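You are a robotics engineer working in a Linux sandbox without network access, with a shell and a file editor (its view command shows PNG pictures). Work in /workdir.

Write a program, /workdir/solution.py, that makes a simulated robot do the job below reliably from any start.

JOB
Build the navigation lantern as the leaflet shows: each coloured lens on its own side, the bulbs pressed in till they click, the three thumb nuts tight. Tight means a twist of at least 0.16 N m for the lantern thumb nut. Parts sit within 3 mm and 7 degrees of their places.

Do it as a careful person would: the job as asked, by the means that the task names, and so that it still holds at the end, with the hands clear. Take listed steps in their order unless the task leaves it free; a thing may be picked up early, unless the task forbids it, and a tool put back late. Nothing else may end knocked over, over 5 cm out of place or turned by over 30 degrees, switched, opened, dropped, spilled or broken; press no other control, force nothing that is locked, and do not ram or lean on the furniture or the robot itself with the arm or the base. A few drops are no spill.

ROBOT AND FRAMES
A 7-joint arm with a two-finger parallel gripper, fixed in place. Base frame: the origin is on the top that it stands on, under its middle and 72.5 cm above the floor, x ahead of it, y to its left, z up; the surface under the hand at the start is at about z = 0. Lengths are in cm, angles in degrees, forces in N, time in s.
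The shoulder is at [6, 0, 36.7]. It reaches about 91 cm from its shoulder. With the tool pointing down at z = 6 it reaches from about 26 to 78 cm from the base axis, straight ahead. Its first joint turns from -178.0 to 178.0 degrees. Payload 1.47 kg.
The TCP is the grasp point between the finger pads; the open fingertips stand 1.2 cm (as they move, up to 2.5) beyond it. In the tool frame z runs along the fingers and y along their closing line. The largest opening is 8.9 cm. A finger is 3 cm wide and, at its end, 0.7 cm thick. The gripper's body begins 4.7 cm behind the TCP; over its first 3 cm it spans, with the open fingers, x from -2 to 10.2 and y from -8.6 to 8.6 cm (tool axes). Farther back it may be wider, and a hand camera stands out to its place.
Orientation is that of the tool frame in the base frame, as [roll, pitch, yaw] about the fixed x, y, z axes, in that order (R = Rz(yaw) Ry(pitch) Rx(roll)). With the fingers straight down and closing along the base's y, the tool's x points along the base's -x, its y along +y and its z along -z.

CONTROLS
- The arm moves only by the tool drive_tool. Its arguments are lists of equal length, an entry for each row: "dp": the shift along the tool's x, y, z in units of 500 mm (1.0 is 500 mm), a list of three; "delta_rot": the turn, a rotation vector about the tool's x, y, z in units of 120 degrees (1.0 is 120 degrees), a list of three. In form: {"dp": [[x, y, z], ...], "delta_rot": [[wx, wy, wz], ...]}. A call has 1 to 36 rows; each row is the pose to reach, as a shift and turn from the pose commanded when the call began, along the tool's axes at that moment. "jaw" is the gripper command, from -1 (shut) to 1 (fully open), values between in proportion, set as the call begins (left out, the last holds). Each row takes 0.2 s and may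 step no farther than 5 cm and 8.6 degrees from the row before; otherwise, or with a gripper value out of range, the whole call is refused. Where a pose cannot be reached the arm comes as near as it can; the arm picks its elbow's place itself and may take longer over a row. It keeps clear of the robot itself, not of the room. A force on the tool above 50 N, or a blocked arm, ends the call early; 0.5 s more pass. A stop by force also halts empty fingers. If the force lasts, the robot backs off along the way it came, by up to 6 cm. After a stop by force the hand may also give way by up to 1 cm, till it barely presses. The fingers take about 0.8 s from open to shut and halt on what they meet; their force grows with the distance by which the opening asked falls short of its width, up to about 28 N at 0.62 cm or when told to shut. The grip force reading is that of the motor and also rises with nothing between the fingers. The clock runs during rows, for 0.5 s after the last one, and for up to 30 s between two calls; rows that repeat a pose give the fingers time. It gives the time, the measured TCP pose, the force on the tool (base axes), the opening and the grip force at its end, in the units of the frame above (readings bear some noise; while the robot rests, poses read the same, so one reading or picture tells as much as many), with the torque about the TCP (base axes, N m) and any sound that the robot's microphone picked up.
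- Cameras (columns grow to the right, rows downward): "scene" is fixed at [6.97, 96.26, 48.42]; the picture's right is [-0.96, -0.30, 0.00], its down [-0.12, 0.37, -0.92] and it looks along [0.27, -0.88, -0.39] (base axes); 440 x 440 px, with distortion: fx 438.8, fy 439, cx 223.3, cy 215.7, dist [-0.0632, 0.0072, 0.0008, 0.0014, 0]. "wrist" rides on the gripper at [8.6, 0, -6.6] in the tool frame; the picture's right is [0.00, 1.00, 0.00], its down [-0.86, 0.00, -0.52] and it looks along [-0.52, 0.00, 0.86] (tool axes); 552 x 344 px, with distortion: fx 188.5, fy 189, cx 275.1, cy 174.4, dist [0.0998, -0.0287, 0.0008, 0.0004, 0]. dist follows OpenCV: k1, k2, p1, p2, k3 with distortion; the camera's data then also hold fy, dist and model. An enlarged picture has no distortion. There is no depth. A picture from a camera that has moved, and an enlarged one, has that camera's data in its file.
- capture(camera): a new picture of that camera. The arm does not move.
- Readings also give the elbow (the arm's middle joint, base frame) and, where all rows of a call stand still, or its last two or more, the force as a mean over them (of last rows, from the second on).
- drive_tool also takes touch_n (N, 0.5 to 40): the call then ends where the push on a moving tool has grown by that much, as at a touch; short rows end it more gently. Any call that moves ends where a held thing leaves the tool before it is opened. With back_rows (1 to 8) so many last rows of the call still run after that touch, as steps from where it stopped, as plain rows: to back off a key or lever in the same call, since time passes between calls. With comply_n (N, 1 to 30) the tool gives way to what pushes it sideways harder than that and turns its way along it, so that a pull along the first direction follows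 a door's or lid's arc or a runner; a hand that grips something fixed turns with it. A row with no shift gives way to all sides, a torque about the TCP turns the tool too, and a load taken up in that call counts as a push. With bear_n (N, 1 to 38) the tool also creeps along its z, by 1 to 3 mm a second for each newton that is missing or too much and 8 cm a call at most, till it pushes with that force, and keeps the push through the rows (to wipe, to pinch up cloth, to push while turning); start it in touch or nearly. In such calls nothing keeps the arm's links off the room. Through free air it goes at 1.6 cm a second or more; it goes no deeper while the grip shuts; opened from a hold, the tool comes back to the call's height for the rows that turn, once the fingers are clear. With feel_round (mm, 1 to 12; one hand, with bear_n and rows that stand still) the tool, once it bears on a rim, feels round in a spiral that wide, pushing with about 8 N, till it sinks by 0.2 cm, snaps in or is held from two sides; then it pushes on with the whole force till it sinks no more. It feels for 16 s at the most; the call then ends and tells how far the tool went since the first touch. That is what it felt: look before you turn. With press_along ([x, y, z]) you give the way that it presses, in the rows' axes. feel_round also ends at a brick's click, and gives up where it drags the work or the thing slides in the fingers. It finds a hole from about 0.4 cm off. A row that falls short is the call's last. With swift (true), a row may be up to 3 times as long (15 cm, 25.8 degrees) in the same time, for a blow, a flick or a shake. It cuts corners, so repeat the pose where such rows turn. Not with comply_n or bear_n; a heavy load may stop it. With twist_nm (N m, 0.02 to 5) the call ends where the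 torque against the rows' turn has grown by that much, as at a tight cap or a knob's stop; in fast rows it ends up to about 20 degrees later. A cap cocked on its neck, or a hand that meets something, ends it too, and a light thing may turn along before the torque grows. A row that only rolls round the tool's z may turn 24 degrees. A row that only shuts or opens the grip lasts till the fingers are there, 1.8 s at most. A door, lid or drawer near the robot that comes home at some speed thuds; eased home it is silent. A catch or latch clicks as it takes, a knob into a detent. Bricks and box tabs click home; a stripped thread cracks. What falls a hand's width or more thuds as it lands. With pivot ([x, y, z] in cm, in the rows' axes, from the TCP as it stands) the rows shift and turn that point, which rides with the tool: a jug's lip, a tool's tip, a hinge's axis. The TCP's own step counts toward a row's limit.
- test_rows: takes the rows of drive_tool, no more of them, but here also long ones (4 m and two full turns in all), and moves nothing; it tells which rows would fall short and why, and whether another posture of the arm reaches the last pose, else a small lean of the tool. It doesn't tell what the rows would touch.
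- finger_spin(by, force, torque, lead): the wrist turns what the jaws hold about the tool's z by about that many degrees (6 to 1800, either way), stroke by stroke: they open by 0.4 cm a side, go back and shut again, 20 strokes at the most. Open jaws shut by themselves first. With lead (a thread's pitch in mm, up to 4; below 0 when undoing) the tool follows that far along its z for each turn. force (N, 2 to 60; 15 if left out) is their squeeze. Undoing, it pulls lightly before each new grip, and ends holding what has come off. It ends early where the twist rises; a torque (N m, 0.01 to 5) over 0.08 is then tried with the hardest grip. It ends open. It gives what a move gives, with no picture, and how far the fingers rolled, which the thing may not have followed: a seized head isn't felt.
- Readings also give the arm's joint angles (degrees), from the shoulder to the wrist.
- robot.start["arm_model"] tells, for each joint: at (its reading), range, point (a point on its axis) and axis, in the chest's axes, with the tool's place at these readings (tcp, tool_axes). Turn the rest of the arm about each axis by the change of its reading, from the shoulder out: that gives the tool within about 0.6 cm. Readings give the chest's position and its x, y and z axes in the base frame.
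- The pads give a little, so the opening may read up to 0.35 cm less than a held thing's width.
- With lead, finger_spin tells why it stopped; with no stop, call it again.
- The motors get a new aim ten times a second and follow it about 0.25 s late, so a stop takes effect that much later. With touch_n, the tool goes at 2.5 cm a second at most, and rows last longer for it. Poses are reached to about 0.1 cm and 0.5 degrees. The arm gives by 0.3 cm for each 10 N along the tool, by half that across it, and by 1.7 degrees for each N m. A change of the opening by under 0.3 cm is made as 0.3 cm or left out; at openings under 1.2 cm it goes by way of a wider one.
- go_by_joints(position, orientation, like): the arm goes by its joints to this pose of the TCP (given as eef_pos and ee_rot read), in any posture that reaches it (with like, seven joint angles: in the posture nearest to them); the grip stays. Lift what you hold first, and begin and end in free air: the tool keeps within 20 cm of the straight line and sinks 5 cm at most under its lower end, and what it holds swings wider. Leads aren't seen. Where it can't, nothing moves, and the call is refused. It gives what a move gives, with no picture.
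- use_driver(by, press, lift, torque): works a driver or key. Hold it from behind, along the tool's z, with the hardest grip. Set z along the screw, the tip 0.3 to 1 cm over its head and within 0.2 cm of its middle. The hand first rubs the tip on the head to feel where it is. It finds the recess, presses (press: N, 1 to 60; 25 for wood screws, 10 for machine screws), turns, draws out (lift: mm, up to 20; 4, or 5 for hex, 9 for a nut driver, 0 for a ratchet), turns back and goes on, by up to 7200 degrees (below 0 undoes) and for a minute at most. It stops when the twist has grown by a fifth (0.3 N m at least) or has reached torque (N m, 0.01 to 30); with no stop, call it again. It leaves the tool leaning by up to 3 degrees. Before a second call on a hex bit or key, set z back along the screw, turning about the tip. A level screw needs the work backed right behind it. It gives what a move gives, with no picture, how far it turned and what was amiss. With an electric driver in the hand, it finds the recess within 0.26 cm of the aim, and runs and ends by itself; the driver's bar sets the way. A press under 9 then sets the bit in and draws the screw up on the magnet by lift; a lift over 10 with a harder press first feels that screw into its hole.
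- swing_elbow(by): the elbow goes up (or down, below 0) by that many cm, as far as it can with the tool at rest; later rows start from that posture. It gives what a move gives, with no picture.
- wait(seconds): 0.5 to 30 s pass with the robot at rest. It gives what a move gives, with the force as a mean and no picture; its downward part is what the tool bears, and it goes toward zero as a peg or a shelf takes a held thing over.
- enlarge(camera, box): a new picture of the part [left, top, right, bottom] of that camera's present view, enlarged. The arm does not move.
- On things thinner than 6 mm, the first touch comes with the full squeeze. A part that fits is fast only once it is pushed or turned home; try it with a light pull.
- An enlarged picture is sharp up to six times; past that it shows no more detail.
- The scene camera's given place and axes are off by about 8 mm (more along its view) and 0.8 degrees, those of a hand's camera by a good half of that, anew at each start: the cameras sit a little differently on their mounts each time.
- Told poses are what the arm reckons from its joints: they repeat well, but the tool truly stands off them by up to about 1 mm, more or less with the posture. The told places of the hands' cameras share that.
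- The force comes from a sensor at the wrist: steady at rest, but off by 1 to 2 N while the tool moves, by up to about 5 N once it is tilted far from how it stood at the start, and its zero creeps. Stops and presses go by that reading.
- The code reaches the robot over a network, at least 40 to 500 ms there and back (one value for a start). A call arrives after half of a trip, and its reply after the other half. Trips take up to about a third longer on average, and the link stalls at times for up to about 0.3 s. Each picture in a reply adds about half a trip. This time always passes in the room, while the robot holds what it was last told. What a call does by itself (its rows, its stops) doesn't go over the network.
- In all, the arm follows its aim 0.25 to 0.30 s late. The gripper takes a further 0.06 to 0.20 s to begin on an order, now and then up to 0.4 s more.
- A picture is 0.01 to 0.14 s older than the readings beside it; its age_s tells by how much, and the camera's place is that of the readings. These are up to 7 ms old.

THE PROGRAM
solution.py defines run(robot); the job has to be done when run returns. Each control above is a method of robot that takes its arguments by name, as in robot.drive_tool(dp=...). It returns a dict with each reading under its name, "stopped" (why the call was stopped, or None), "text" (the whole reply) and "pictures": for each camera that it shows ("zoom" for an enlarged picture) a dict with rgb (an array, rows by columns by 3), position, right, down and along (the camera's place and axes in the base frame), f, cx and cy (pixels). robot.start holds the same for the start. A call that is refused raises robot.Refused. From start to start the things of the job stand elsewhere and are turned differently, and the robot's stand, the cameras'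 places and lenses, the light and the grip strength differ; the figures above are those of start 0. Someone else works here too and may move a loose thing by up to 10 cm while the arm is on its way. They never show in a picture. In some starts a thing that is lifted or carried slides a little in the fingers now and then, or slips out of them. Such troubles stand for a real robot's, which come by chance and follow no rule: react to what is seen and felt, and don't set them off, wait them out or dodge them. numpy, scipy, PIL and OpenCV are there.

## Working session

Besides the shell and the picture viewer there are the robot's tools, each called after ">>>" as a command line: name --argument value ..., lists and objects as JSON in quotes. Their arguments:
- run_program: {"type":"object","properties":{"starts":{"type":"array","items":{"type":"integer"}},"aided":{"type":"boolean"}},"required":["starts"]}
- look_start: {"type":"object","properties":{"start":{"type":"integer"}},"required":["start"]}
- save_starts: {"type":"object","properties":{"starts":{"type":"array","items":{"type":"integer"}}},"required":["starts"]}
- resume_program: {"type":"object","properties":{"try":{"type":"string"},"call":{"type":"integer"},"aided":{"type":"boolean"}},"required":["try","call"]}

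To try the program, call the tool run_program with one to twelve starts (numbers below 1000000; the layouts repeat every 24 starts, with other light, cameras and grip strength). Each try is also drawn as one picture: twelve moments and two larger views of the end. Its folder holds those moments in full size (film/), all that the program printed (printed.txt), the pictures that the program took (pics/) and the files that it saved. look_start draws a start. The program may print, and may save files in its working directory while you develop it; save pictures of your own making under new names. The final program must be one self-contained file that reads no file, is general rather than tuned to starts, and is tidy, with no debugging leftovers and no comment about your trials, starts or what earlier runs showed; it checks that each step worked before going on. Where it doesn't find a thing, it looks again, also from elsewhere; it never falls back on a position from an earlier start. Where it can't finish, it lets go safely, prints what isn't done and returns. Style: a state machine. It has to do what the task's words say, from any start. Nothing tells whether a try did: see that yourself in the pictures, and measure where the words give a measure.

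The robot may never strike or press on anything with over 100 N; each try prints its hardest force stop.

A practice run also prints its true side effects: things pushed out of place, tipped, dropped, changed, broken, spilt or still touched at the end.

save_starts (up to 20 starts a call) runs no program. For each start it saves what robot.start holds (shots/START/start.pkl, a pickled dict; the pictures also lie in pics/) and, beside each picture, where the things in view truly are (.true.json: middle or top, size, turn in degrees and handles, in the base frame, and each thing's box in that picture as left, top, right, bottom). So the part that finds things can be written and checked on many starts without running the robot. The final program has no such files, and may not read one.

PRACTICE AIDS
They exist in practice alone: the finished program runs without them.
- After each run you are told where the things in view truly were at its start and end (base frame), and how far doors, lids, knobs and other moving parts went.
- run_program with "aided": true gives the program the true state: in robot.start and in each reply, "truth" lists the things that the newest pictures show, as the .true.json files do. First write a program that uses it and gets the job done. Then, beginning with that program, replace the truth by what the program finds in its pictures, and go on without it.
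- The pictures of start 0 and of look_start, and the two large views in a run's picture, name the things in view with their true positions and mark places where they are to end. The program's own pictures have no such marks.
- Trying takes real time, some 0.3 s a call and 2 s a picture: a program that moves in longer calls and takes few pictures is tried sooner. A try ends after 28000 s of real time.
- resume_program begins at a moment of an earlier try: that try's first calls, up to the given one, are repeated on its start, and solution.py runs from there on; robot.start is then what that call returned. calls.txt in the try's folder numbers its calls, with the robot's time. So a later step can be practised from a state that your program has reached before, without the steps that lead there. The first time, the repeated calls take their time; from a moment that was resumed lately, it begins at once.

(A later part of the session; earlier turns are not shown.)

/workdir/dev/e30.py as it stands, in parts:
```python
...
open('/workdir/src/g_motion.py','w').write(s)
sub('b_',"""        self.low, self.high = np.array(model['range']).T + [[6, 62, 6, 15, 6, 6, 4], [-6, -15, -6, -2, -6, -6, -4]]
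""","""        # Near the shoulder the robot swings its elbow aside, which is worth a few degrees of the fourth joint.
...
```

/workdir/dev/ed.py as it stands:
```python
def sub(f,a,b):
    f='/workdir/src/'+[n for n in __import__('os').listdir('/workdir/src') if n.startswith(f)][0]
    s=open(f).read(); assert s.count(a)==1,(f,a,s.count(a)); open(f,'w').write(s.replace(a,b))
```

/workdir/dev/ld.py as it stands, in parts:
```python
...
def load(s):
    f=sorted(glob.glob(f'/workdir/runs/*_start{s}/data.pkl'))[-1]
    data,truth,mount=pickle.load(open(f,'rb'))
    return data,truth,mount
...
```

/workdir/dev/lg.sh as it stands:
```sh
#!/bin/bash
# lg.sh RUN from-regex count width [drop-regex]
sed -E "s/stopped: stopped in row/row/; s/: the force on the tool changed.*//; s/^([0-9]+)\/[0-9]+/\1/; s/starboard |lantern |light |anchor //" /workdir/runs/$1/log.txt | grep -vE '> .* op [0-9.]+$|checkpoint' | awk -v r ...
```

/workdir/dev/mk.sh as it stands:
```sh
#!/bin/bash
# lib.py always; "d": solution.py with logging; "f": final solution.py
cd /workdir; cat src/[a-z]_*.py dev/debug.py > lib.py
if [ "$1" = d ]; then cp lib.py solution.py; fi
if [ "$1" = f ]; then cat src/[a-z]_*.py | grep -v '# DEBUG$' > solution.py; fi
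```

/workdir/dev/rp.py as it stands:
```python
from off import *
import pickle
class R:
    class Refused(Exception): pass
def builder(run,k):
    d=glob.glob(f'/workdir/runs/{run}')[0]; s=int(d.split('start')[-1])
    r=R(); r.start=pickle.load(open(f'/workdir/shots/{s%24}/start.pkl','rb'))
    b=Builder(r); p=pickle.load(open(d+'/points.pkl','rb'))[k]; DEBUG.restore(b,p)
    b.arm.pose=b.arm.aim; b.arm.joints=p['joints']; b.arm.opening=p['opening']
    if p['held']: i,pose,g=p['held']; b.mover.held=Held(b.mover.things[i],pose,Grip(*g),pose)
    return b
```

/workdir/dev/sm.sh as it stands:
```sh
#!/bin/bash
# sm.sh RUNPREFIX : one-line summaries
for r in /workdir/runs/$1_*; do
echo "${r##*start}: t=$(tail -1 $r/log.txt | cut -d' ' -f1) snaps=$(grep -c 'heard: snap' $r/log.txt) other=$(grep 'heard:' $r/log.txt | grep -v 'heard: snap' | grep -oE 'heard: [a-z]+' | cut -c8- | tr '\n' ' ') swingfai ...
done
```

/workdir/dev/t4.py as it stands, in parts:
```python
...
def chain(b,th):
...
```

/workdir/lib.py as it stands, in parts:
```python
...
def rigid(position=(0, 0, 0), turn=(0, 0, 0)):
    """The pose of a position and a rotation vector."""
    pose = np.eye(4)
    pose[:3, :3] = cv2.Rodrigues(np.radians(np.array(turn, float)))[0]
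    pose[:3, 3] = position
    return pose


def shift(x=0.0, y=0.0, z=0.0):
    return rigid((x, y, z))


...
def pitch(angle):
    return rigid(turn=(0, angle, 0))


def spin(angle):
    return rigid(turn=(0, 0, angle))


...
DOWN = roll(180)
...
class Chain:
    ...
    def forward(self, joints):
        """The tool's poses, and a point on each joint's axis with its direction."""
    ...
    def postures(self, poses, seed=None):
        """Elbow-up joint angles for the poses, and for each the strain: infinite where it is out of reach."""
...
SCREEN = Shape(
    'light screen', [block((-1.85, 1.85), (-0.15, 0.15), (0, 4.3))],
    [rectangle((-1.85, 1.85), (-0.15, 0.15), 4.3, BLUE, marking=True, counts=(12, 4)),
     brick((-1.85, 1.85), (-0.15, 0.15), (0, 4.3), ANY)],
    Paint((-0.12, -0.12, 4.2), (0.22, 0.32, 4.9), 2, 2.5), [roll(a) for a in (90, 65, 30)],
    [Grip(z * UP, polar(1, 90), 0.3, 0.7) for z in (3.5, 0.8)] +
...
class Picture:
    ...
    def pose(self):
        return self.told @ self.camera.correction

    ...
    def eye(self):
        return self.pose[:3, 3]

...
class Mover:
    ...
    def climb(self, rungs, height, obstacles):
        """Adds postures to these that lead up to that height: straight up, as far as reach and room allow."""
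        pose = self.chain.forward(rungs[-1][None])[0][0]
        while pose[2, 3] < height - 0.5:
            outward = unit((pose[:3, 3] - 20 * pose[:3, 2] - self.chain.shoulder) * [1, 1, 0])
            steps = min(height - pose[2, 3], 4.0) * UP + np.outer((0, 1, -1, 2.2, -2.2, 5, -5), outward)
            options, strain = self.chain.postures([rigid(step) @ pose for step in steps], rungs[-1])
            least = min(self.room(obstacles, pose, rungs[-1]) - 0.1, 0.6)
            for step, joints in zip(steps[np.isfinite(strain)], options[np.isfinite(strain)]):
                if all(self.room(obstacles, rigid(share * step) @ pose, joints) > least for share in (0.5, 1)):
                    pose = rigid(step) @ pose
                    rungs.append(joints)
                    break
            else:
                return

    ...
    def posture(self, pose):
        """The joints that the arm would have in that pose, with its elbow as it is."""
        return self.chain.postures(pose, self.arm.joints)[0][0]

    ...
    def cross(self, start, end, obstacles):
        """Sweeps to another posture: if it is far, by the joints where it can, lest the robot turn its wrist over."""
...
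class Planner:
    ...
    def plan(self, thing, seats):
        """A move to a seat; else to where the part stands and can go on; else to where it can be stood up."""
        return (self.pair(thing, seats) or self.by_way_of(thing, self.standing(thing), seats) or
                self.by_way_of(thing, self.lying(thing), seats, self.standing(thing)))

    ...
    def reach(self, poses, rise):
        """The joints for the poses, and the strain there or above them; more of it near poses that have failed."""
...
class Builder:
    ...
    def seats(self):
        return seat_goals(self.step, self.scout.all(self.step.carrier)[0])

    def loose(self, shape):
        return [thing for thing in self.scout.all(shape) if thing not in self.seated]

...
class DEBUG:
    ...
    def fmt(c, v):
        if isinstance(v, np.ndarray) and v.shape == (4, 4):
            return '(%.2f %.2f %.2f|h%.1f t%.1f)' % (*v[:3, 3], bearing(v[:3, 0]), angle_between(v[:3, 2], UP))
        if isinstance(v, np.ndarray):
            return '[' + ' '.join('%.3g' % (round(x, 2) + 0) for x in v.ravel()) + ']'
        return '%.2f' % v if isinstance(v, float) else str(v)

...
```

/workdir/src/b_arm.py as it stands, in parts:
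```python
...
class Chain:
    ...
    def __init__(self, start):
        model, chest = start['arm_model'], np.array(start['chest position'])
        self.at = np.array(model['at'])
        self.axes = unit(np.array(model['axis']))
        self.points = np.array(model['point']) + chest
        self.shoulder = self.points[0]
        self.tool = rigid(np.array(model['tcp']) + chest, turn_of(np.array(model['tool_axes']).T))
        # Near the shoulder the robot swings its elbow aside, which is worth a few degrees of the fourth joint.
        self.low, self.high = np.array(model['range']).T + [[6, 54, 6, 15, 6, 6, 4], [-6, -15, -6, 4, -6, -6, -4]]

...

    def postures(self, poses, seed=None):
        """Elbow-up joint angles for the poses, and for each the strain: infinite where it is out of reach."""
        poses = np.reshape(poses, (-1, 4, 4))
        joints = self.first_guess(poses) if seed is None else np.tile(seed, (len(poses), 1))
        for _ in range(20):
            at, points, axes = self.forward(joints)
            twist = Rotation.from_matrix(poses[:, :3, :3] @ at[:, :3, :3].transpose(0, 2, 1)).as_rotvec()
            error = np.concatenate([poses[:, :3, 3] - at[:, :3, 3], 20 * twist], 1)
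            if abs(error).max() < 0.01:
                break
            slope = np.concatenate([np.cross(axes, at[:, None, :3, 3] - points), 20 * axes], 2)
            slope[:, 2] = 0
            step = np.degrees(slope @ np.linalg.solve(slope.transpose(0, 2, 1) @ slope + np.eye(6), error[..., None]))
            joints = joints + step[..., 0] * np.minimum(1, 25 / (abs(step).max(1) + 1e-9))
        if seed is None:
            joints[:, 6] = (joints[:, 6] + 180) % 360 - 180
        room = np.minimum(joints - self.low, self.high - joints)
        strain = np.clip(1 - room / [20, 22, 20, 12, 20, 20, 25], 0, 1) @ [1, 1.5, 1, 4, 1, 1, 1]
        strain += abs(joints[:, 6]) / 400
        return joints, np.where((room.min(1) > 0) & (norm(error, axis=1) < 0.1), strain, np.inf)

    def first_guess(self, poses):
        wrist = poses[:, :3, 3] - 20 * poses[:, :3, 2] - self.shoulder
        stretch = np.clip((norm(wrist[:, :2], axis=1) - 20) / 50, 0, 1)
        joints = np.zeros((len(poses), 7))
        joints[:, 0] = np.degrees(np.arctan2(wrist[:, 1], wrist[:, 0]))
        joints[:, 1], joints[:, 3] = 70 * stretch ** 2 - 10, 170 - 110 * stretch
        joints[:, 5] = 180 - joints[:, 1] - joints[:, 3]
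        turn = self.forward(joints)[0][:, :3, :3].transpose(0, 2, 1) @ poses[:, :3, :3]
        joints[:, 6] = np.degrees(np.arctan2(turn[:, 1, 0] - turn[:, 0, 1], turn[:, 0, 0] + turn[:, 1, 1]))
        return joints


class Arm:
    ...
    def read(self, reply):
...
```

>>> run_program --starts '[49,50,51,52,53,54,56,59,62,65,68,70]'

```text
start 49: the program ran to its end; ended at 1922 s after 1499 calls; force stops 0; side effects: lantern nut1 on the floor; picture: runs/032_start49/film.png
truly, at the start (base frame, cm): lantern base middle [38.9, -24.3, 7.5], turned 97.0 degrees; red port lens middle [19.0, -6.8, 3.2], turned -89.0 degrees; light screen middle [20.5, -40.5, 3.1], turned -90.0 degrees; white stern lens middle [23.2, 3.4, 3.2], turned -94.0 degrees; light screen middle [20.5, -48.5, 3.1], turned -90.0 degrees; green starboard lens middle [18.7, 6.7, 3.2], turned -89.0 degrees; light screen middle [20.5, -56.5, 3.1], turned -90.0 degrees; middle deck middle [35.8, -41.5, 2.6], turned 0.0 degrees; round anchor lens middle [40.5, -9.4, 3.2], turned 43.0 degrees; lantern top middle [37.8, 11.1, 2.9], turned 67.0 degrees; lantern bulb middle [46.7, -39.1, 1.3], turned 28.0 degrees; lantern bulb middle [37.0, -50.9, 1.7], turned 49.0 degrees; lantern bulb middle [42.6, -64.9, 0.8], turned -84.0 degrees; lantern bulb middle [30.8, -66.7, 0.8], turned -1.0 degrees; lantern thumb nut middle [38.7, -55.4, 1.7], turned -154.0 degrees; lantern thumb nut middle [40.0, -61.3, 1.7], turned 166.0 degrees
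truly, at the end (base frame, cm): lantern base middle [38.9, -24.3, 7.5], turned 97.0 degrees; white stern lens middle [34.8, -24.9, 5.7], turned 98.0 degrees; green starboard lens middle [42.0, -27.8, 5.7], turned -139.0 degrees; middle deck middle [39.0, -24.2, 8.9], turned 97.0 degrees; round anchor lens middle [39.0, -24.2, 10.7], turned -46.0 degrees; lantern top middle [39.0, -24.2, 14.2], turned 97.0 degrees; lantern thumb nut middle [44.3, -23.6, 14.7], turned -133.0 degrees; lantern thumb nut middle [37.4, -29.5, 14.2], turned 128.0 degrees; leaflet middle [60.1, -25.5, 13.3], turned -89.0 degrees; bulb board middle [31.5, -49.0, 1.1], turned -90.0 degrees
Giving up: the thumb nut was picked up many times in vain. Not done: thumb nut, tightening the nuts.

start 50: the program ran to its end; ended at 678 s after 441 calls; force stops 0; side effects: none; picture: runs/032_start50/film.png
truly, at the start (base frame, cm): lantern base middle [30.6, 7.0, 7.5], turned -88.0 degrees; red port lens middle [19.9, 25.4, 3.2], turned -96.0 degrees; light screen middle [20.5, -10.5, 3.1], turned -90.0 degrees; white stern lens middle [29.2, 32.5, 3.2], turned 50.0 degrees; light screen middle [20.5, -18.5, 3.1], turned -90.0 degrees; green starboard lens middle [21.2, 38.8, 3.2], turned -96.0 degrees; light screen middle [20.5, -26.5, 3.1], turned -90.0 degrees; middle deck middle [37.1, -14.9, 2.6], turned -179.0 degrees; round anchor lens middle [41.2, 22.1, 3.2], turned -152.0 degrees; lantern top middle [46.3, 40.8, 2.2], turned 32.0 degrees; lantern bulb middle [37.9, -25.3, 1.7], turned 160.0 degrees; lantern bulb middle [45.0, -26.2, 1.7], turned 23.0 degrees; lantern bulb middle [26.5, -21.5, 2.7], turned -90.0 degrees; lantern bulb middle [31.8, -30.1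, 1.7], turned 148.0 degrees; lantern thumb nut middle [32.5, -24.5, 1.7], turned -90.0 degrees; lantern thumb nut middle [40.6, -31.4, 1.7], turned 103.0 degrees
truly, at the end (base frame, cm): lantern base middle [30.5, 7.0, 7.5], turned -88.0 degrees; red port lens middle [19.9, 25.4, 3.2], turned -96.0 degrees; light screen middle [20.5, -10.5, 3.1], turned -90.0 degrees; white stern lens middle [29.2, 32.5, 3.2], turned 50.0 degrees; light screen middle [31.6, 4.5, 5.6], turned 115.0 degrees; green starboard lens middle [21.2, 38.8, 3.2], turned -96.0 degrees; light screen middle [27.8, 6.8, 5.6], turned 2.0 degrees; middle deck middle [37.1, -14.8, 2.6], turned -179.0 degrees; round anchor lens middle [41.2, 22.1, 3.2], turned -152.0 degrees; lantern top middle [46.3, 40.8, 2.2], turned 32.0 degrees; lantern bulb middle [33.3, 7.1, 5.2], turned -117.0 degrees; lantern bulb middle [45.0, -26.0, 1.7], turned 111.0 degrees; lantern bulb middle [29.1, 4.6, 5.2], turned 103.0 degrees; lantern bulb middle [28.9, 9.2, 5.2], turned -174.0 degrees; lantern thumb nut middle [32.5, -24.5, 1.7], turned -90.0 degrees; lantern thumb nut middle [40.6, -31.4, 1.7], turned 103.0 degrees
Giving up: the light screen was picked up many times in vain. Not done: light screen, green starboard lens, white stern lens, red port lens, middle deck, bulb, round anchor lens, lantern top, thumb nut, thumb nut, thumb nut, tightening the nuts.

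start 51: the program ran to its end; ended at 818 s after 467 calls; force stops 0; side effects: none; picture: runs/032_start51/film.png
truly, at the start (base frame, cm): lantern base middle [31.2, 5.3, 7.5], turned -11.0 degrees; red port lens middle [20.5, 23.0, 3.2], turned -90.0 degrees; light screen middle [20.5, -10.5, 3.1], turned -90.0 degrees; white stern lens middle [30.0, 30.9, 3.2], turned 81.0 degrees; light screen middle [20.5, -18.5, 3.1], turned -90.0 degrees; green starboard lens middle [20.5, 36.5, 3.2], turned -90.0 degrees; light screen middle [20.5, -26.5, 3.1], turned -90.0 degrees; middle deck middle [38.3, -13.2, 2.6], turned -90.0 degrees; round anchor lens middle [38.9, 23.8, 3.2], turned -141.0 degrees; lantern top middle [43.4, 43.2, 2.4], turned -114.0 degrees; lantern bulb middle [40.9, -24.7, 1.7], turned -24.0 degrees; lantern bulb middle [35.1, -33.4, 1.2], turned -125.0 degrees; lantern bulb middle [26.5, -21.5, 2.7], turned -90.0 degrees; lantern bulb middle [31.8, -34.6, 0.8], turned 19.0 degrees; lantern thumb nut middle [32.5, -24.5, 1.7], turned -90.0 degrees; lantern thumb nut middle [39.9, -29.7, 1.7], turned 13.0 degrees
truly, at the end (base frame, cm): lantern base middle [31.2, 5.3, 7.5], turned -11.0 degrees; red port lens middle [20.5, 23.0, 3.2], turned -90.0 degrees; light screen middle [20.5, -10.5, 3.1], turned -90.0 degrees; white stern lens middle [30.0, 30.9, 3.2], turned 81.0 degrees; light screen middle [33.8, 5.8, 5.6], turned -169.0 degrees; green starboard lens middle [20.5, 36.5, 3.2], turned -90.0 degrees; light screen middle [30.6, 2.5, 5.6], turned 79.0 degrees; middle deck middle [38.3, -13.2, 2.6], turned -90.0 degrees; round anchor lens middle [38.9, 23.8, 3.2], turned -141.0 degrees; lantern top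 middle [43.4, 43.2, 2.4], turned -114.0 degrees; lantern bulb middle [31.7, 8.0, 5.2], turned -5.0 degrees; lantern bulb middle [35.2, -33.4, 1.2], turned -126.0 degrees; lantern bulb middle [33.2, 3.3, 5.2], turned 20.0 degrees; lantern bulb middle [28.6, 4.2, 5.2], turned -89.0 degrees; lantern thumb nut middle [32.5, -24.5, 1.7], turned -90.0 degrees; lantern thumb nut middle [39.9, -29.7, 1.7], turned 13.0 degrees
Giving up: the light screen was picked up many times in vain. Not done: light screen, green starboard lens, white stern lens, red port lens, middle deck, bulb, round anchor lens, lantern top, thumb nut, thumb nut, thumb nut, tightening the nuts.

start 52: the program ran to its end; ended at 976 s after 624 calls; force stops 0; side effects: none; picture: runs/032_start52/film.png
truly, at the start (base frame, cm): lantern base middle [35.5, 5.6, 7.5], turned 89.0 degrees; red port lens middle [19.8, 23.3, 3.2], turned -92.0 degrees; light screen middle [20.5, -10.5, 3.1], turned -90.0 degrees; white stern lens middle [25.9, 23.6, 3.2], turned -92.0 degrees; light screen middle [20.5, -18.5, 3.1], turned -90.0 degrees; green starboard lens middle [20.3, 36.8, 3.2], turned -92.0 degrees; light screen middle [20.5, -26.5, 3.1], turned -90.0 degrees; middle deck middle [38.3, -13.2, 2.6], turned -90.0 degrees; round anchor lens middle [41.0, 23.5, 3.2], turned 73.0 degrees; lantern top middle [35.7, 39.9, 2.9], turned -78.0 degrees; lantern bulb middle [26.5, -9.5, 2.7], turned -90.0 degrees; lantern bulb middle [24.3, -6.1, 1.7], turned 0.0 degrees; lantern bulb middle [35.2, -28.4, 1.7], turned 143.0 degrees; lantern bulb middle [26.5, -27.5, 2.7], turned -90.0 degrees; lantern thumb nut middle [35.3, -24.0, 1.7], turned 7.0 degrees; lantern thumb nut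 middle [35.9, -33.5, 1.2], turned 177.0 degrees
truly, at the end (base frame, cm): lantern base middle [35.5, 5.6, 7.5], turned 89.0 degrees; red port lens middle [19.8, 23.3, 3.2], turned -92.0 degrees; light screen middle [20.5, -10.5, 3.1], turned -90.0 degrees; white stern lens middle [25.9, 23.6, 3.2], turned -92.0 degrees; light screen middle [34.6, 8.1, 5.6], turned -68.0 degrees; green starboard lens middle [20.3, 36.8, 3.2], turned -92.0 degrees; light screen middle [38.2, 5.5, 5.6], turned 180.0 degrees; middle deck middle [38.2, -13.2, 2.6], turned -90.0 degrees; round anchor lens middle [41.0, 23.5, 3.2], turned 73.0 degrees; lantern top middle [35.7, 39.9, 2.9], turned -78.0 degrees; lantern bulb middle [32.7, 5.6, 5.2], turned 32.0 degrees; lantern bulb middle [24.3, -6.2, 1.7], turned -87.0 degrees; lantern bulb middle [37.1, 3.2, 5.2], turned -153.0 degrees; lantern bulb middle [37.1, 7.9, 5.2], turned -48.0 degrees; lantern thumb nut middle [35.2, -24.0, 1.7], turned 6.0 degrees; lantern thumb nut middle [35.9, -33.5, 1.2], turned 177.0 degrees
Giving up: the light screen was picked up many times in vain. Not done: light screen, green starboard lens, white stern lens, red port lens, middle deck, bulb, round anchor lens, lantern top, thumb nut, thumb nut, thumb nut, tightening the nuts.

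start 53: the program ran to its end; ended at 1015 s after 759 calls; force stops 0; side effects: none; picture: runs/032_start53/film.png
truly, at the start (base frame, cm): lantern base middle [30.6, -29.2, 7.5], turned -93.0 degrees; red port lens middle [20.5, -12.0, 3.2], turned -90.0 degrees; light screen middle [20.5, -45.5, 3.1], turned -90.0 degrees; white stern lens middle [26.6, -11.5, 3.2], turned -90.0 degrees; light screen middle [20.5, -53.5, 3.1], turned -90.0 degrees; green starboard lens middle [20.5, 1.5, 3.2], turned -90.0 degrees; light screen middle [20.5, -61.5, 3.1], turned -90.0 degrees; middle deck middle [37.2, -47.1, 2.6], turned -14.0 degrees; round anchor lens middle [43.4, -15.5, 3.2], turned -22.0 degrees; lantern top middle [33.0, 8.5, 2.5], turned -118.0 degrees; lantern bulb middle [32.6, -64.1, 1.7], turned 142.0 degrees; lantern bulb middle [25.8, -37.8, 0.8], turned -91.0 degrees; lantern bulb middle [39.2, -58.0, 1.7], turned 140.0 degrees; lantern bulb middle [31.7, -68.7, 0.8], turned 16.0 degrees; lantern thumb nut middle [34.8, -58.3, 1.7], turned 29.0 degrees; lantern thumb nut middle [37.4, -66.5, 1.7], turned 109.0 degrees
truly, at the end (base frame, cm): lantern base middle [30.6, -29.2, 7.5], turned -93.0 degrees; red port lens middle [27.9, -33.0, 5.7], turned 144.0 degrees; white stern lens middle [34.7, -29.4, 5.7], turned -92.0 degrees; light screen middle [31.5, -31.7, 5.6], turned 110.0 degrees; green starboard lens middle [28.3, -25.3, 5.7], turned 31.0 degrees; middle deck middle [30.6, -29.2, 8.9], turned -92.0 degrees; round anchor lens middle [43.4, -15.5, 3.2], turned -22.0 degrees; lantern top middle [33.0, 8.5, 2.5], turned -118.0 degrees; lantern bulb middle [36.8, -12.7, 1.7], turned 61.0 degrees; lantern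 thumb nut middle [34.8, -58.3, 1.7], turned 29.0 degrees; lantern thumb nut middle [37.4, -66.5, 1.7], turned 109.0 degrees; lantern thumb nut middle [43.3, -64.2, 1.7], turned -57.0 degrees; lens board middle [31.5, -5.0, 0.8], turned -90.0 degrees; leaflet middle [59.4, -27.7, 13.3], turned -88.0 degrees; davit crank handle middle [60.0, 14.5, 2.0], turned -86.0 degrees; bulb board middle [31.5, -54.0, 1.1], turned -90.0 degrees
Giving up: the arm could not follow its way. Not done: bulb, round anchor lens, lantern top, thumb nut, thumb nut, thumb nut, tightening the nuts.

start 54: the program ran to its end; ended at 1514 s after 757 calls; force stops 0; side effects: none; picture: runs/032_start54/film.png
truly, at the start (base frame, cm): lantern base middle [36.3, -31.3, 7.5], turned 177.0 degrees; red port lens middle [52.6, -20.1, 3.2], turned -176.0 degrees; light screen middle [19.5, -20.5, 3.1], turned 180.0 degrees; white stern lens middle [52.2, -32.3, 3.2], turned 162.0 degrees; light screen middle [11.5, -20.5, 3.1], turned 180.0 degrees; green starboard lens middle [66.1, -19.0, 3.2], turned -176.0 degrees; light screen middle [3.5, -20.5, 3.1], turned 180.0 degrees; middle deck middle [16.8, -38.3, 2.6], turned 180.0 degrees; round anchor lens middle [55.9, -43.7, 3.2], turned -102.0 degrees; lantern top middle [73.6, -30.3, 2.5], turned 96.0 degrees; lantern bulb middle [22.6, -23.5, 1.7], turned -168.0 degrees; lantern bulb middle [-1.9, -42.8, 1.7], turned -57.0 degrees; lantern bulb middle [8.5, -26.5, 2.7], turned 180.0 degrees; lantern bulb middle [-6.1, -25.8, 0.8], turned 0.0 degrees; lantern thumb nut middle [5.5, -36.3, 1.7], turned -58.0 degrees; lantern thumb nut middle [6.3, -46.3, 1.1], turned -10.0 degrees
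truly, at the end (base frame, cm): lantern base middle [36.2, -31.3, 7.5], turned 177.0 degrees; white stern lens middle [36.2, -35.5, 5.6], turned 177.0 degrees; green starboard lens middle [40.2, -29.0, 5.6], turned -59.0 degrees; middle deck middle [36.2, -31.2, 8.8], turned 177.0 degrees; round anchor lens middle [36.3, -31.2, 10.6], turned -116.0 degrees; lantern top middle [36.4, -31.2, 14.1], turned 177.0 degrees; lantern thumb nut middle [31.1, -33.1, 14.1], turned 156.0 degrees; lantern thumb nut middle [41.1, -33.7, 14.1], turned 11.0 degrees; lantern thumb nut middle [36.6, -25.9, 14.1], turned -123.0 degrees; leaflet middle [34.6, -59.4, 13.3], turned 179.0 degrees; lens board middle [60.4, -30.5, 0.8], turned -176.0 degrees; bulb board middle [11.0, -31.5, 1.1], turned -180.0 degrees
The lantern is built and its three nuts are tight.

start 56: the program ran to its end; ended at 2073 s after 868 calls; force stops 0; side effects: none; picture: runs/032_start56/film.png
truly, at the start (base frame, cm): lantern base middle [46.0, 4.3, 7.5], turned -135.0 degrees; red port lens middle [53.7, 24.7, 3.2], turned -138.0 degrees; light screen middle [28.3, -0.7, 3.1], turned -135.0 degrees; white stern lens middle [58.2, 20.5, 3.2], turned -138.0 degrees; light screen middle [22.6, -6.4, 3.1], turned -135.0 degrees; green starboard lens middle [63.7, 33.8, 3.2], turned -138.0 degrees; light screen middle [17.0, -12.0, 3.1], turned -135.0 degrees; middle deck middle [38.4, -19.9, 2.6], turned 39.0 degrees; round anchor lens middle [65.2, 6.0, 3.2], turned -13.0 degrees; lantern top middle [74.9, 25.2, 2.9], turned -24.0 degrees; lantern bulb middle [44.6, -9.1, 1.3], turned 100.0 degrees; lantern bulb middle [33.4, -34.0, 0.8], turned -1.0 degrees; lantern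 bulb middle [33.8, -7.2, 1.7], turned -22.0 degrees; lantern bulb middle [14.8, -23.8, 0.8], turned -67.0 degrees; lantern thumb nut middle [34.4, -31.0, 1.1], turned 35.0 degrees; lantern thumb nut middle [25.5, -29.5, 1.1], turned -134.0 degrees
truly, at the end (base frame, cm): lantern base middle [46.0, 4.3, 7.5], turned -135.0 degrees; red port lens middle [41.5, 3.4, 5.6], turned 101.0 degrees; white stern lens middle [49.0, 1.3, 5.6], turned -135.0 degrees; green starboard lens middle [46.9, 8.8, 5.6], turned -12.0 degrees; middle deck middle [45.9, 4.2, 8.8], turned -135.0 degrees; round anchor lens middle [45.8, 4.2, 10.6], turned 3.0 degrees; lantern top middle [46.0, 4.3, 14.1], turned -135.0 degrees; lantern thumb nut middle [43.9, -0.7, 14.1], turned 83.0 degrees; lantern thumb nut middle [50.9, 6.3, 14.1], turned -164.0 degrees; lantern thumb nut middle [42.1, 8.1, 14.1], turned -49.0 degrees; bulb board middle [30.1, -14.5, 1.1], turned -135.0 degrees; lens board middle [66.3, 21.3, 0.8], turned -138.0 degrees; leaflet middle [68.6, -16.8, 13.3], turned -135.0 degrees
The lantern is built and its three nuts are tight.

start 59: the program ran to its end; ended at 1879 s after 911 calls; force stops 1, the hardest at 50 N; side effects: none; picture: runs/032_start59/film.png
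truly, at the start (base frame, cm): lantern base middle [29.2, -35.3, 7.5], turned -92.0 degrees; red port lens middle [20.5, -15.7, 3.2], turned -90.0 degrees; light screen middle [20.5, -50.5, 3.1], turned -90.0 degrees; white stern lens middle [36.0, -16.0, 3.2], turned 106.0 degrees; light screen middle [20.5, -58.5, 3.1], turned -90.0 degrees; green starboard lens middle [20.6, -2.2, 3.2], turned -90.0 degrees; light screen middle [20.5, -66.5, 3.1], turned -90.0 degrees; middle deck middle [38.3, -53.2, 2.6], turned -90.0 degrees; round anchor lens middle [44.1, -23.0, 2.8], turned 120.0 degrees; lantern top middle [36.4, 3.3, 2.8], turned -30.0 degrees; lantern bulb middle [56.0, -65.4, 0.8], turned 0.0 degrees; lantern bulb middle [26.5, -55.5, 2.7], turned -90.0 degrees; lantern bulb middle [26.5, -61.5, 2.7], turned -90.0 degrees; lantern bulb middle [29.1, -69.0, 1.7], turned -154.0 degrees; lantern thumb nut middle [32.5, -64.5, 1.7], turned -90.0 degrees; lantern thumb nut middle [36.9, -65.0, 1.7], turned 99.0 degrees
truly, at the end (base frame, cm): lantern base middle [29.2, -35.3, 7.5], turned -92.0 degrees; red port lens middle [26.6, -39.0, 5.6], turned 143.0 degrees; white stern lens middle [33.4, -35.4, 5.6], turned -92.0 degrees; middle deck middle [29.2, -35.3, 8.8], turned -92.0 degrees; round anchor lens middle [29.2, -35.3, 10.7], turned 130.0 degrees; lantern top middle [29.2, -35.3, 14.2], turned -92.0 degrees; lantern thumb nut middle [23.8, -35.1, 14.1], turned 30.0 degrees; lantern thumb nut middle [31.1, -40.4, 14.2], turned 13.0 degrees; lantern thumb nut middle [31.5, -30.4, 14.2], turned -128.0 degrees; leaflet middle [59.7, -34.6, 13.3], turned -91.0 degrees; lens board middle [31.6, -8.8, 0.8], turned -90.0 degrees; bulb board middle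 [31.5, -59.0, 1.1], turned -90.0 degrees
The lantern is built and its three nuts are tight.

start 62: the program ran to its end; ended at 1835 s after 912 calls; force stops 0; side effects: none; picture: runs/032_start62/film.png
truly, at the start (base frame, cm): lantern base middle [29.5, -24.5, 7.5], turned -90.0 degrees; red port lens middle [20.3, -7.7, 3.2], turned -87.0 degrees; light screen middle [20.5, -40.5, 3.1], turned -90.0 degrees; white stern lens middle [25.1, 8.5, 3.2], turned -101.0 degrees; light screen middle [20.5, -48.5, 3.1], turned -90.0 degrees; green starboard lens middle [19.7, 5.8, 3.2], turned -87.0 degrees; light screen middle [20.5, -56.5, 3.1], turned -90.0 degrees; middle deck middle [38.3, -43.2, 2.6], turned -90.0 degrees; round anchor lens middle [37.7, -9.8, 3.2], turned 142.0 degrees; lantern top middle [38.0, 6.9, 2.9], turned 63.0 degrees; lantern bulb middle [26.5, -39.5, 2.7], turned -90.0 degrees; lantern bulb middle [33.5, -63.0, 0.8], turned -98.0 degrees; lantern bulb middle [32.3, -68.4, 0.8], turned -118.0 degrees; lantern bulb middle [28.7, -63.1, 1.3], turned -56.0 degrees; lantern thumb nut middle [41.2, -61.1, 1.7], turned 78.0 degrees; lantern thumb nut middle [46.4, -58.1, 0.9], turned 81.0 degrees
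truly, at the end (base frame, cm): lantern base middle [29.5, -24.5, 7.5], turned -90.0 degrees; red port lens middle [27.0, -28.3, 5.6], turned 147.0 degrees; white stern lens middle [33.7, -24.4, 5.6], turned -90.0 degrees; light screen middle [30.5, -27.0, 5.6], turned 113.0 degrees; middle deck middle [29.5, -24.5, 8.8], turned -90.0 degrees; round anchor lens middle [29.6, -24.4, 10.6], turned 113.0 degrees; lantern top middle [29.5, -24.6, 14.1], turned -90.0 degrees; lantern thumb nut middle [31.6, -29.5, 14.1], turned -101.0 degrees; lantern thumb nut middle [31.6, -19.5, 14.1], turned -28.0 degrees; lantern thumb nut middle [24.1, -24.5, 14.1], turned 89.0 degrees; bulb board middle [31.5, -48.9, 1.1], turned -90.0 degrees; leaflet middle [59.1, -24.7, 13.3], turned -88.0 degrees; lens board middle [31.0, -0.2, 0.8], turned -87.0 degrees
The lantern is built and its three nuts are tight.

start 65: the program ran to its end; ended at 1670 s after 749 calls; force stops 0; side effects: none; picture: runs/032_start65/film.png
truly, at the start (base frame, cm): lantern base middle [29.5, 45.5, 7.5], turned -90.0 degrees; red port lens middle [19.8, 62.2, 3.2], turned -86.0 degrees; light screen middle [20.5, 29.5, 3.1], turned -90.0 degrees; white stern lens middle [34.6, 63.8, 3.2], turned 179.0 degrees; light screen middle [20.5, 21.5, 3.1], turned -90.0 degrees; green starboard lens middle [18.9, 75.7, 3.2], turned -86.0 degrees; light screen middle [20.5, 13.5, 3.1], turned -90.0 degrees; middle deck middle [38.3, 26.8, 2.6], turned -90.0 degrees; round anchor lens middle [43.4, 56.1, 2.8], turned -106.0 degrees; lantern top middle [30.7, 78.4, 2.7], turned 164.0 degrees; lantern bulb middle [26.5, 30.5, 2.7], turned -90.0 degrees; lantern bulb middle [40.2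, 11.0, 1.7], turned -166.0 degrees; lantern bulb middle [45.3, 10.6, 1.7], turned 94.0 degrees; lantern bulb middle [31.4, 3.5, 0.8], turned 121.0 degrees; lantern thumb nut middle [35.4, 16.2, 1.7], turned -177.0 degrees; lantern thumb nut middle [42.6, 16.7, 1.7], turned 55.0 degrees
truly, at the end (base frame, cm): lantern base middle [29.5, 45.5, 7.5], turned -90.0 degrees; white stern lens middle [33.7, 45.6, 5.6], turned -90.0 degrees; green starboard lens middle [26.9, 49.3, 5.6], turned 34.0 degrees; light screen middle [30.6, 48.1, 5.6], turned 68.0 degrees; middle deck middle [29.4, 45.5, 8.8], turned -90.0 degrees; round anchor lens middle [29.5, 45.4, 10.6], turned 31.0 degrees; lantern top middle [29.6, 45.5, 14.1], turned -90.0 degrees; lantern thumb nut middle [31.6, 40.5, 14.1], turned -23.0 degrees; lantern thumb nut middle [24.1, 45.5, 14.1], turned -79.0 degrees; lantern thumb nut middle [31.6, 50.5, 14.1], turned -36.0 degrees; leaflet middle [58.3, 50.4, 13.3], turned -91.0 degrees; lens board middle [30.4, 69.9, 0.8], turned -86.0 degrees; bulb board middle [31.5, 21.0, 1.1], turned -90.0 degrees
The lantern is built and its three nuts are tight.

start 68: the program ran to its end; ended at 1851 s after 858 calls; force stops 0; side effects: none; picture: runs/032_start68/film.png
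truly, at the start (base frame, cm): lantern base middle [25.4, -28.3, 7.5], turned -94.0 degrees; red port lens middle [15.5, -12.0, 3.2], turned -90.0 degrees; light screen middle [15.5, -45.5, 3.1], turned -90.0 degrees; white stern lens middle [32.8, -6.6, 3.2], turned -164.0 degrees; light screen middle [15.5, -53.5, 3.1], turned -90.0 degrees; green starboard lens middle [15.5, 1.5, 3.2], turned -90.0 degrees; light screen middle [15.5, -61.5, 3.1], turned -90.0 degrees; middle deck middle [31.0, -46.6, 2.6], turned 83.0 degrees; round anchor lens middle [21.6, -11.5, 3.2], turned -31.0 degrees; lantern top middle [31.6, 6.3, 2.9], turned 178.0 degrees; lantern bulb middle [21.5, -44.5, 2.7], turned -90.0 degrees; lantern bulb middle [45.7, -56.7, 0.8], turned 50.0 degrees; lantern bulb middle [33.0, -57.2, 1.7], turned -2.0 degrees; lantern bulb middle [23.9, -71.5, 0.8], turned 3.0 degrees; lantern thumb nut middle [35.8, -63.8, 1.7], turned -175.0 degrees; lantern thumb nut middle [31.2, -61.8, 1.7], turned -3.0 degrees
truly, at the end (base frame, cm): lantern base middle [25.4, -28.3, 7.5], turned -94.0 degrees; red port lens middle [22.6, -31.9, 5.6], turned 142.0 degrees; white stern lens middle [29.6, -28.7, 5.6], turned -95.0 degrees; middle deck middle [25.4, -28.3, 8.8], turned -94.0 degrees; round anchor lens middle [25.4, -28.3, 10.6], turned -37.0 degrees; lantern top middle [25.4, -28.3, 14.1], turned -94.0 degrees; lantern thumb nut middle [27.8, -23.5, 14.1], turned 60.0 degrees; lantern thumb nut middle [20.0, -27.9, 14.1], turned -171.0 degrees; lantern thumb nut middle [27.1, -33.4, 14.1], turned 82.0 degrees; lens board middle [26.5, -5.0, 0.8], turned -90.0 degrees; bulb board middle [26.5, -54.0, 1.1], turned -90.0 degrees; leaflet middle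 [53.5, -21.1, 13.3], turned -87.0 degrees
The lantern is built and its three nuts are tight.

start 70: the program ran to its end; ended at 1660 s after 927 calls; force stops 0; side effects: none; picture: runs/032_start70/film.png
truly, at the start (base frame, cm): lantern base middle [29.3, -29.2, 7.5], turned -92.0 degrees; red port lens middle [20.5, -12.0, 3.2], turned -90.0 degrees; light screen middle [20.5, -45.5, 3.1], turned -90.0 degrees; white stern lens middle [26.3, -12.7, 3.2], turned 70.0 degrees; light screen middle [20.5, -53.5, 3.1], turned -90.0 degrees; green starboard lens middle [20.5, 1.5, 3.2], turned -90.0 degrees; light screen middle [20.5, -61.5, 3.1], turned -90.0 degrees; middle deck middle [38.3, -48.2, 2.6], turned -90.0 degrees; round anchor lens middle [41.9, -11.8, 3.2], turned 165.0 degrees; lantern top middle [42.0, 2.7, 2.7], turned -49.0 degrees; lantern bulb middle [26.5, -44.5, 2.7], turned -90.0 degrees; lantern bulb middle [43.0, -58.8, 1.7], turned -85.0 degrees; lantern bulb middle [26.5, -56.5, 2.7], turned -90.0 degrees; lantern bulb middle [30.0, -66.6, 1.7], turned 172.0 degrees; lantern thumb nut middle [34.0, -60.3, 1.7], turned 148.0 degrees; lantern thumb nut middle [38.4, -60.3, 1.7], turned -13.0 degrees
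truly, at the end (base frame, cm): lantern base middle [29.3, -29.2, 7.5], turned -92.0 degrees; red port lens middle [26.5, -32.8, 5.6], turned 143.0 degrees; white stern lens middle [33.4, -29.3, 5.6], turned -92.0 degrees; middle deck middle [29.2, -29.1, 8.8], turned -93.0 degrees; round anchor lens middle [29.2, -29.0, 10.7], turned 139.0 degrees; lantern top middle [29.3, -29.2, 14.2], turned -92.0 degrees; lantern thumb nut middle [23.9, -28.9, 14.2], turned -4.0 degrees; lantern thumb nut middle [31.2, -34.2, 14.1], turned 136.0 degrees; lantern thumb nut middle [31.6, -24.3, 14.2], turned 7.0 degrees; lens board middle [31.5, -5.0, 0.8], turned -90.0 degrees; bulb board middle [31.5, -54.0, 1.1], turned -90.0 degrees; leaflet middle [59.5, -29.5, 13.3], turned -90.0 degrees
The lantern is built and its three nuts are tight.
```

```bash
cd /workdir; dev/sm.sh 032 260
```

```text
49: t=1917/3357 snaps=4 other=thud thud  swingfail=1 unw=0 | 13x sockets are not where they were; arm was stopped on its way;2x nut did not come up;15x nut does not sit right;
50: t=669/1165 snaps=3 other= swingfail=0 unw=9 | 2x fingers did not get down to the sc; arm could not follow its way;2x fingers did not get down to the sc; arm could not follow its way; fingers did not get down to the sc;5x arm could not follow its way;
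51: t=809/1309 snaps=3 other= swingfail=1 unw=11 | 12x fingers did not get down to the sc;
52: t=968/1598 snaps=3 other= swingfail=0 unw=3 | 12x fingers did not get down to the sc;
53: t=1011/1905 snaps=3 other= swingfail=73 unw=17 | 17x arm could not follow its way;
54: t=1511/3483 snaps=4 other= swingfail=1 unw=0 | 
56: t=2069/4000 snaps=4 other= swingfail=2 unw=0 | 
59: t=1879/3873 snaps=4 other= swingfail=30 unw=7 |  arm was stopped on its way;6x arm could not follow its way;
62: t=1832/3596 snaps=4 other= swingfail=4 unw=0 | 
65: t=1666/3538 snaps=4 other= swingfail=1 unw=0 | 
68: t=1848/3839 snaps=4 other= swingfail=1 unw=1 |  screen did not come up; green lens did not come up;
70: t=1657/3578 snaps=4 other= swingfail=2 unw=0 | 
```

```bash
cd /workdir/dev; ./lg.sh 032_start52 "== CHOOSE 5" 26 170 ; echo; ./lg.sh 032_start53 "== CHOOSE 10" 300 150 | grep -B12 -m1 "could not follow"
```

```text
645 == CHOOSE 5
649 swing True True 48 off 0 [-27 -38 0 172 -6 55 -24]
652 swing True True 48 off 0 [-46 -38 0 172 6 55 25]
652 #146 inspect screen (20.36 -10.59 0.97|h-90.1 t0.3) 0.74 [0.74 0.74]
652 == PICK 5
658    > [20.4 -10.2 11.9] F [0.2 -0.1 0.1] op 1.29 out of reach, approached as far as the arm can: row 1 (row 1: the arm would meet the robot's body; short by 1.1 cm and
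660    > [20.4 -10.3 17] F [0.1 0 0] op 1.29 out of reach, approached as far as the arm can: row 2 (row 2: the arm would meet the robot's body; short by 2.9 cm and 0.0 de
664 unwound [-35 -34 -1 139 -1 45 1]
667 swing True True 42 off 7 [-42 -34 0 181 12 40 39]
668 #147 last look screen (20.41 -10.44 0.90|h-90.3 t0.0) 0.72 [0.04 0.15 0]
670    > [20.3 -10.2 10.5] F [0.2 0 -0.1] op 1.29 out of reach, approached as far as the arm can: row 1 (row 1: the arm would meet the robot's body; short by 0.3 cm and 0
670 SETBACK the fingers did not get down to the screen
670 == RECOVER 5
673 == CHOOSE 5
678 swing True True 44 off 0 [-42 -36 0 170 4 56 16]
680 swing True True 49 off 0 [-23 -41 0 173 -7 56 -34]
680 #148 inspect screen (20.35 -10.61 0.96|h90.0 t0.4) 0.74 [0.74 0.74]
680 == PICK 5
689 swing True True 107 off 1 [-42 -34 0 181 11 40 -142]
690 #149 last look screen (20.41 -10.65 0.90|h89.6 t0.1) 0.88 [0.05 -0.04 0]
692    > [20.4 -10.3 10] F [0.1 0.1 0.1] op 1.29 out of reach, approached as far as the arm can: row 2 (row 2: the arm would meet the robot's body; short by 3.6 cm and 0.
692 SETBACK the fingers did not get down to the screen
692 == RECOVER 5
695 == CHOOSE 5
698 travel [-22 -46 -34 172 -20 58 -124] [-50 -40 0 173 8 55 -145]
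700 swing True True 34 off 2 [-50 -40 0 173 8 55 -145]

815 swing True True 118 off 3 [-26 -12 0 170 130 20 28]
817 #153 last look bulb (36.28 -12.09 1.64|h179.3 t88.4) 0.84 [0.02 -0.02 0.02]
821 closed 1.60 1.60 lean 38.36
822 == CARRY 10
822 #154 in hand bulb (36.35 -12.10 6.04|h-175.8 t86.5) 0.76 0.77 0 [0 0.01 0.09] [-0.05 1.66 -0.04]
827 swing True False 158 off 164 [-81 47 0 86 41 80 -141]
834    > [39.8 -38.7 21.9] F [0.5 -0.3 0.2] op 1.60 out of reach, approached as far as the arm can: row 3 (row 3: joint 6, 7 at its end (1 is at the s
834 swing True False 174 off 174 [-81 47 0 86 41 80 -141]
840 unwound [42 -30 -60 108 135 -65 -140]
840 swing True False 144 off 144 [-81 47 0 86 41 80 -141]
842    > [33.3 -39.9 35.2] F [0.5 -0.4 0.3] op 1.60 out of reach, approached as far as the arm can: row 7 (row 7: joint 6, 7 at its end (1 is at the s
842 swing True False 174 off 174 [-81 47 0 86 41 80 -141]
842 SETBACK the arm could not follow its way
```

```bash
cd /workdir/dev; grep -h " travel " ../runs/029_start2[48]/log.txt | grep -E " 1(7[5-9]|8[0-9]) [-0-9]+ [-0-9]+ [-0-9]+\]$" | head -5; cat > t27.py <<'EOF'
from rp import *
P=pickle.load(open('/workdir/runs/032_start52/points.pkl','rb'))
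k=[i for i,p in enumerate(P) if p['clock']>=645][0]
b=builder('032_start52',k); c=b.arm.chain
print(c.low,c.high); print(c.points.round(1))
th=b.loose(SCREEN)[0]; mv=b.planner.plan(th,b.seats()); pose=th.pose@mv.grasp; print(DEBUG.fmt(pose),pose[:3,2].round(2))
j0=c.postures(pose)[0][0]
for sg in (1,-1):
  j=j0.copy()
  for j3 in range(0,91*sg,15*sg):
    j[2]=j3; jj,st=c.postures(pose,j); j=jj[0]; pts=c.forward(jj)[1][0]
    print(j.round(),st.round(1),'wrist',pts[5].round(1),'r',norm((pts[5]-c.shoulder)[:2]).round(1),'elbow',pts[3].round())
EOF
OMP_NUM_THREADS=1 python t27.py
```

```text
[-169.  -62. -169.   12. -169.  -89. -171.] [169. 103. 169. 185. 169. 172. 171.]
[[  6.   -0.   36.7]
 [  6.   -0.   36.7]
 [ 11.8  22.9  54. ]
 [ 16.4  20.7  55.4]
 [ 40.7  -4.6  54.5]
 [ 40.7  -4.6  54.5]
 [ 45.  -10.9  44.8]]
(20.31 -10.26 5.91|h-89.6 t170.0) [-0.    0.17 -0.98]
[-28.   3.   0. 176.  57.  11.   5.] [0.9] wrist [19.6 -7.1 31.5] r 15.3 elbow [12. -3. 66.]
[-43.   3.  15. 176.  55.  10.   7.] [1.] wrist [19.4 -7.1 31.5] r 15.2 elbow [12. -4. 66.]
[-59.   4.  30. 176.  51.   9.   9.] [1.1] wrist [19.1 -7.2 31.5] r 14.9 elbow [12. -4. 66.]
[-76.   4.  45. 177.  47.   8.  12.] [1.3] wrist [18.7 -7.2 31.5] r 14.6 elbow [11. -5. 66.]
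[-93.   5.  60. 178.  38.   7.  18.] [1.7] wrist [17.9 -7.5 31.5] r 14.0 elbow [10. -5. 66.]
[-116.    6.   75.  180.   16.    6.   33.] [inf] wrist [16.1 -8.3 31.5] r 13.1 elbow [ 9. -6. 66.]
[-129.    5.   90.  180.   22.    7.   29.] [inf] wrist [16.5 -7.9 31.8] r 13.2 elbow [ 8. -5. 66.]
[-28.   3.   0. 176.  57.  11.   5.] [0.9] wrist [19.6 -7.1 31.5] r 15.3 elbow [12. -3. 66.]
[-12.   4. -15. 175.  60.  11.   3.] [0.7] wrist [19.9 -7.1 31.5] r 15.6 elbow [13. -3. 66.]
[  4.   4. -30. 175.  63.  13.   1.] [0.6] wrist [20.1 -7.1 31.5] r 15.8 elbow [13. -2. 66.]
[ 20.   6. -45. 174.  66.  14.  -1.] [0.4] wrist [20.5 -7.1 31.5] r 16.1 elbow [14. -1. 65.]
[ 37.   9. -60. 173.  72.  18.  -5.] [0.1] wrist [20.9 -7.1 31.5] r 16.5 elbow [15.  1. 65.]
[ 57.  26. -75. 172.  84.  35. -11.] [0.] wrist [21.7 -7.2 31.5] r 17.3 elbow [18.  9. 62.]
[ 51.  -5. -90. 180.  22.   7.  29.] [inf] wrist [16.5 -7.9 31.8] r 13.2 elbow [ 8. -5. 66.]
```

```bash
cd /workdir/dev; cat > e51.py <<'EOF'
from ed import sub
f='/workdir/src/b_arm.py'; s=open(f).read()
a=s.index("    def postures("); b=s.index("    def first_guess(")
s=s[:a]+'''    def postures(self, poses):
        """Elbow-up joints for the poses, with their strains. Near the shoulder the wrist is swung to one side."""
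        poses = np.reshape(poses, (-1, 4, 4))
        guess = self.first_guess(poses)
        joints, strain = self.solve(poses, guess, still=[2])
        near = np.flatnonzero(joints[:, 3] > 174)
        for side in (65, -65) if len(near) else ():
            swung, less = self.solve(poses[near], guess[near] + [0, 0, 0, 0, side, 0, -side], still=[4])
            better = less < strain[near]
            joints[near[better]], strain[near[better]] = swung[better], less[better]
        return joints, strain

    def solve(self, poses, seeds, still=()):
        """The joints next to the seeds that reach the poses, and for each the strain: infinite if out of reach."""
        poses = np.reshape(poses, (-1, 4, 4))
        joints = np.broadcast_to(seeds, (len(poses), 7))
        for _ in range(20):
            at, points, axes = self.forward(joints)
            twist = Rotation.from_matrix(poses[:, :3, :3] @ at[:, :3, :3].transpose(0, 2, 1)).as_rotvec()
            error = np.concatenate([poses[:, :3, 3] - at[:, :3, 3], 20 * twist], 1)
            if abs(error).max() < 0.01:
                break
            slope = np.concatenate([np.cross(axes, at[:, None, :3, 3] - points), 20 * axes], 2)
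            slope[:, list(still)] = 0
            step = np.degrees(slope @ np.linalg.solve(slope.transpose(0, 2, 1) @ slope + np.eye(6), error[..., None]))
            joints = joints + step[..., 0] * np.minimum(1, 25 / (abs(step).max(1) + 1e-9))
        joints = (joints + 180) % 360 - 180 if still else np.array(joints)
        room = np.minimum(joints - self.low, self.high - joints)
        strain = np.clip(1 - room / [20, 22, 20, 8, 20, 20, 25], 0, 1) @ [1, 1.5, 1, 4, 1, 1, 1]
        strain += abs(joints) @ [0, 0, 1, 0, 1, 0, 1] / 400
        return joints, np.where((room.min(1) > 0) & (norm(error, axis=1) < 0.1), strain, np.inf)

'''+s[b:]
s=s.replace("""        joints = (joints + 180) % 360 - 180 if still else np.array(joints)
""","""        joints = np.array(joints)
        if still:
            joints[:, 6] = (joints[:, 6] + 180) % 360 - 180
""")
s=s.replace("""        # Near the shoulder the robot swings its elbow aside, which is worth a few degrees of the fourth joint.
""","").replace("[-6, -15, -6, 4, -6, -6, -4]","[-6, -15, -6, -2, -6, -6, -4]")
open(f,'w').write(s)
sub('g_', "self.chain.postures([rigid(step) @ pose for step in steps], rungs[-1])", "self.chain.solve([rigid(step) @ pose for step in steps], rungs[-1])")
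sub('g_', "self.chain.postures(pose, self.arm.joints)[0][0]", "self.chain.solve(pose, self.arm.joints)[0][0]")
EOF
python e51.py; ./mk.sh; cat > t28.py <<'EOF'
from rp import *
b=builder('032_start52',0); c=b.arm.chain
print(b.arm.robot.start['arm_model']['range'])
for lean,az in ((0,0),(10,90),(20,90),(10,0),(20,0),(10,180),(25,180)):
  row=[]
  for r in (11,14,17,20,23,26):
    pose=shift(6+r,0,7)@spin(az)@pitch(lean)@spin(-az)@DOWN
    j,s=c.postures(pose); row.append('%4.1f'%s[0]+(str(j[0,[1,2,3,4,5]].round().astype(int).tolist()).replace(' ','') if np.isfinite(s[0]) else ''))
  print(lean,az,*row)
EOF
OMP_NUM_THREADS=1 python t28.py
```

```text
[[-175.0, 175.0], [-116.0, 118.0], [-175.0, 175.0], [-3.0, 181.0], [-175.0, 175.0], [-95.0, 178.0], [-175.0, 175.0]]
0 0  inf  inf  inf  inf  0.4[10,-53,170,65,9]  0.0[6,0,170,0,4]
10 90  inf  inf  3.9[-2,0,178,-78,10]  1.8[1,0,174,-70,11]  0.3[4,0,170,-62,11]  0.3[7,0,165,-54,12]
20 90  inf  inf  3.1[-2,0,176,-71,21]  0.7[2,0,172,-68,22]  0.3[5,0,167,-65,22]  0.3[8,0,162,-61,23]
10 0  inf  inf  1.9[-23,-97,174,-65,29]  1.2[1,0,173,0,16]  0.0[4,0,168,0,18]  0.0[8,0,162,0,20]
20 0  3.5[-31,-95,177,-65,44]  0.5[-37,-100,171,-65,49]  0.0[2,0,171,0,27]  0.0[6,0,165,0,29]  0.0[9,0,159,0,32]  0.0[13,0,153,0,34]
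10 180  inf  inf  inf  4.6[-57,106,177,-65,-60]  2.0[33,72,174,65,-36]  0.5[23,-63,169,-65,-25]
25 180  inf  inf  inf  inf  inf  inf
```

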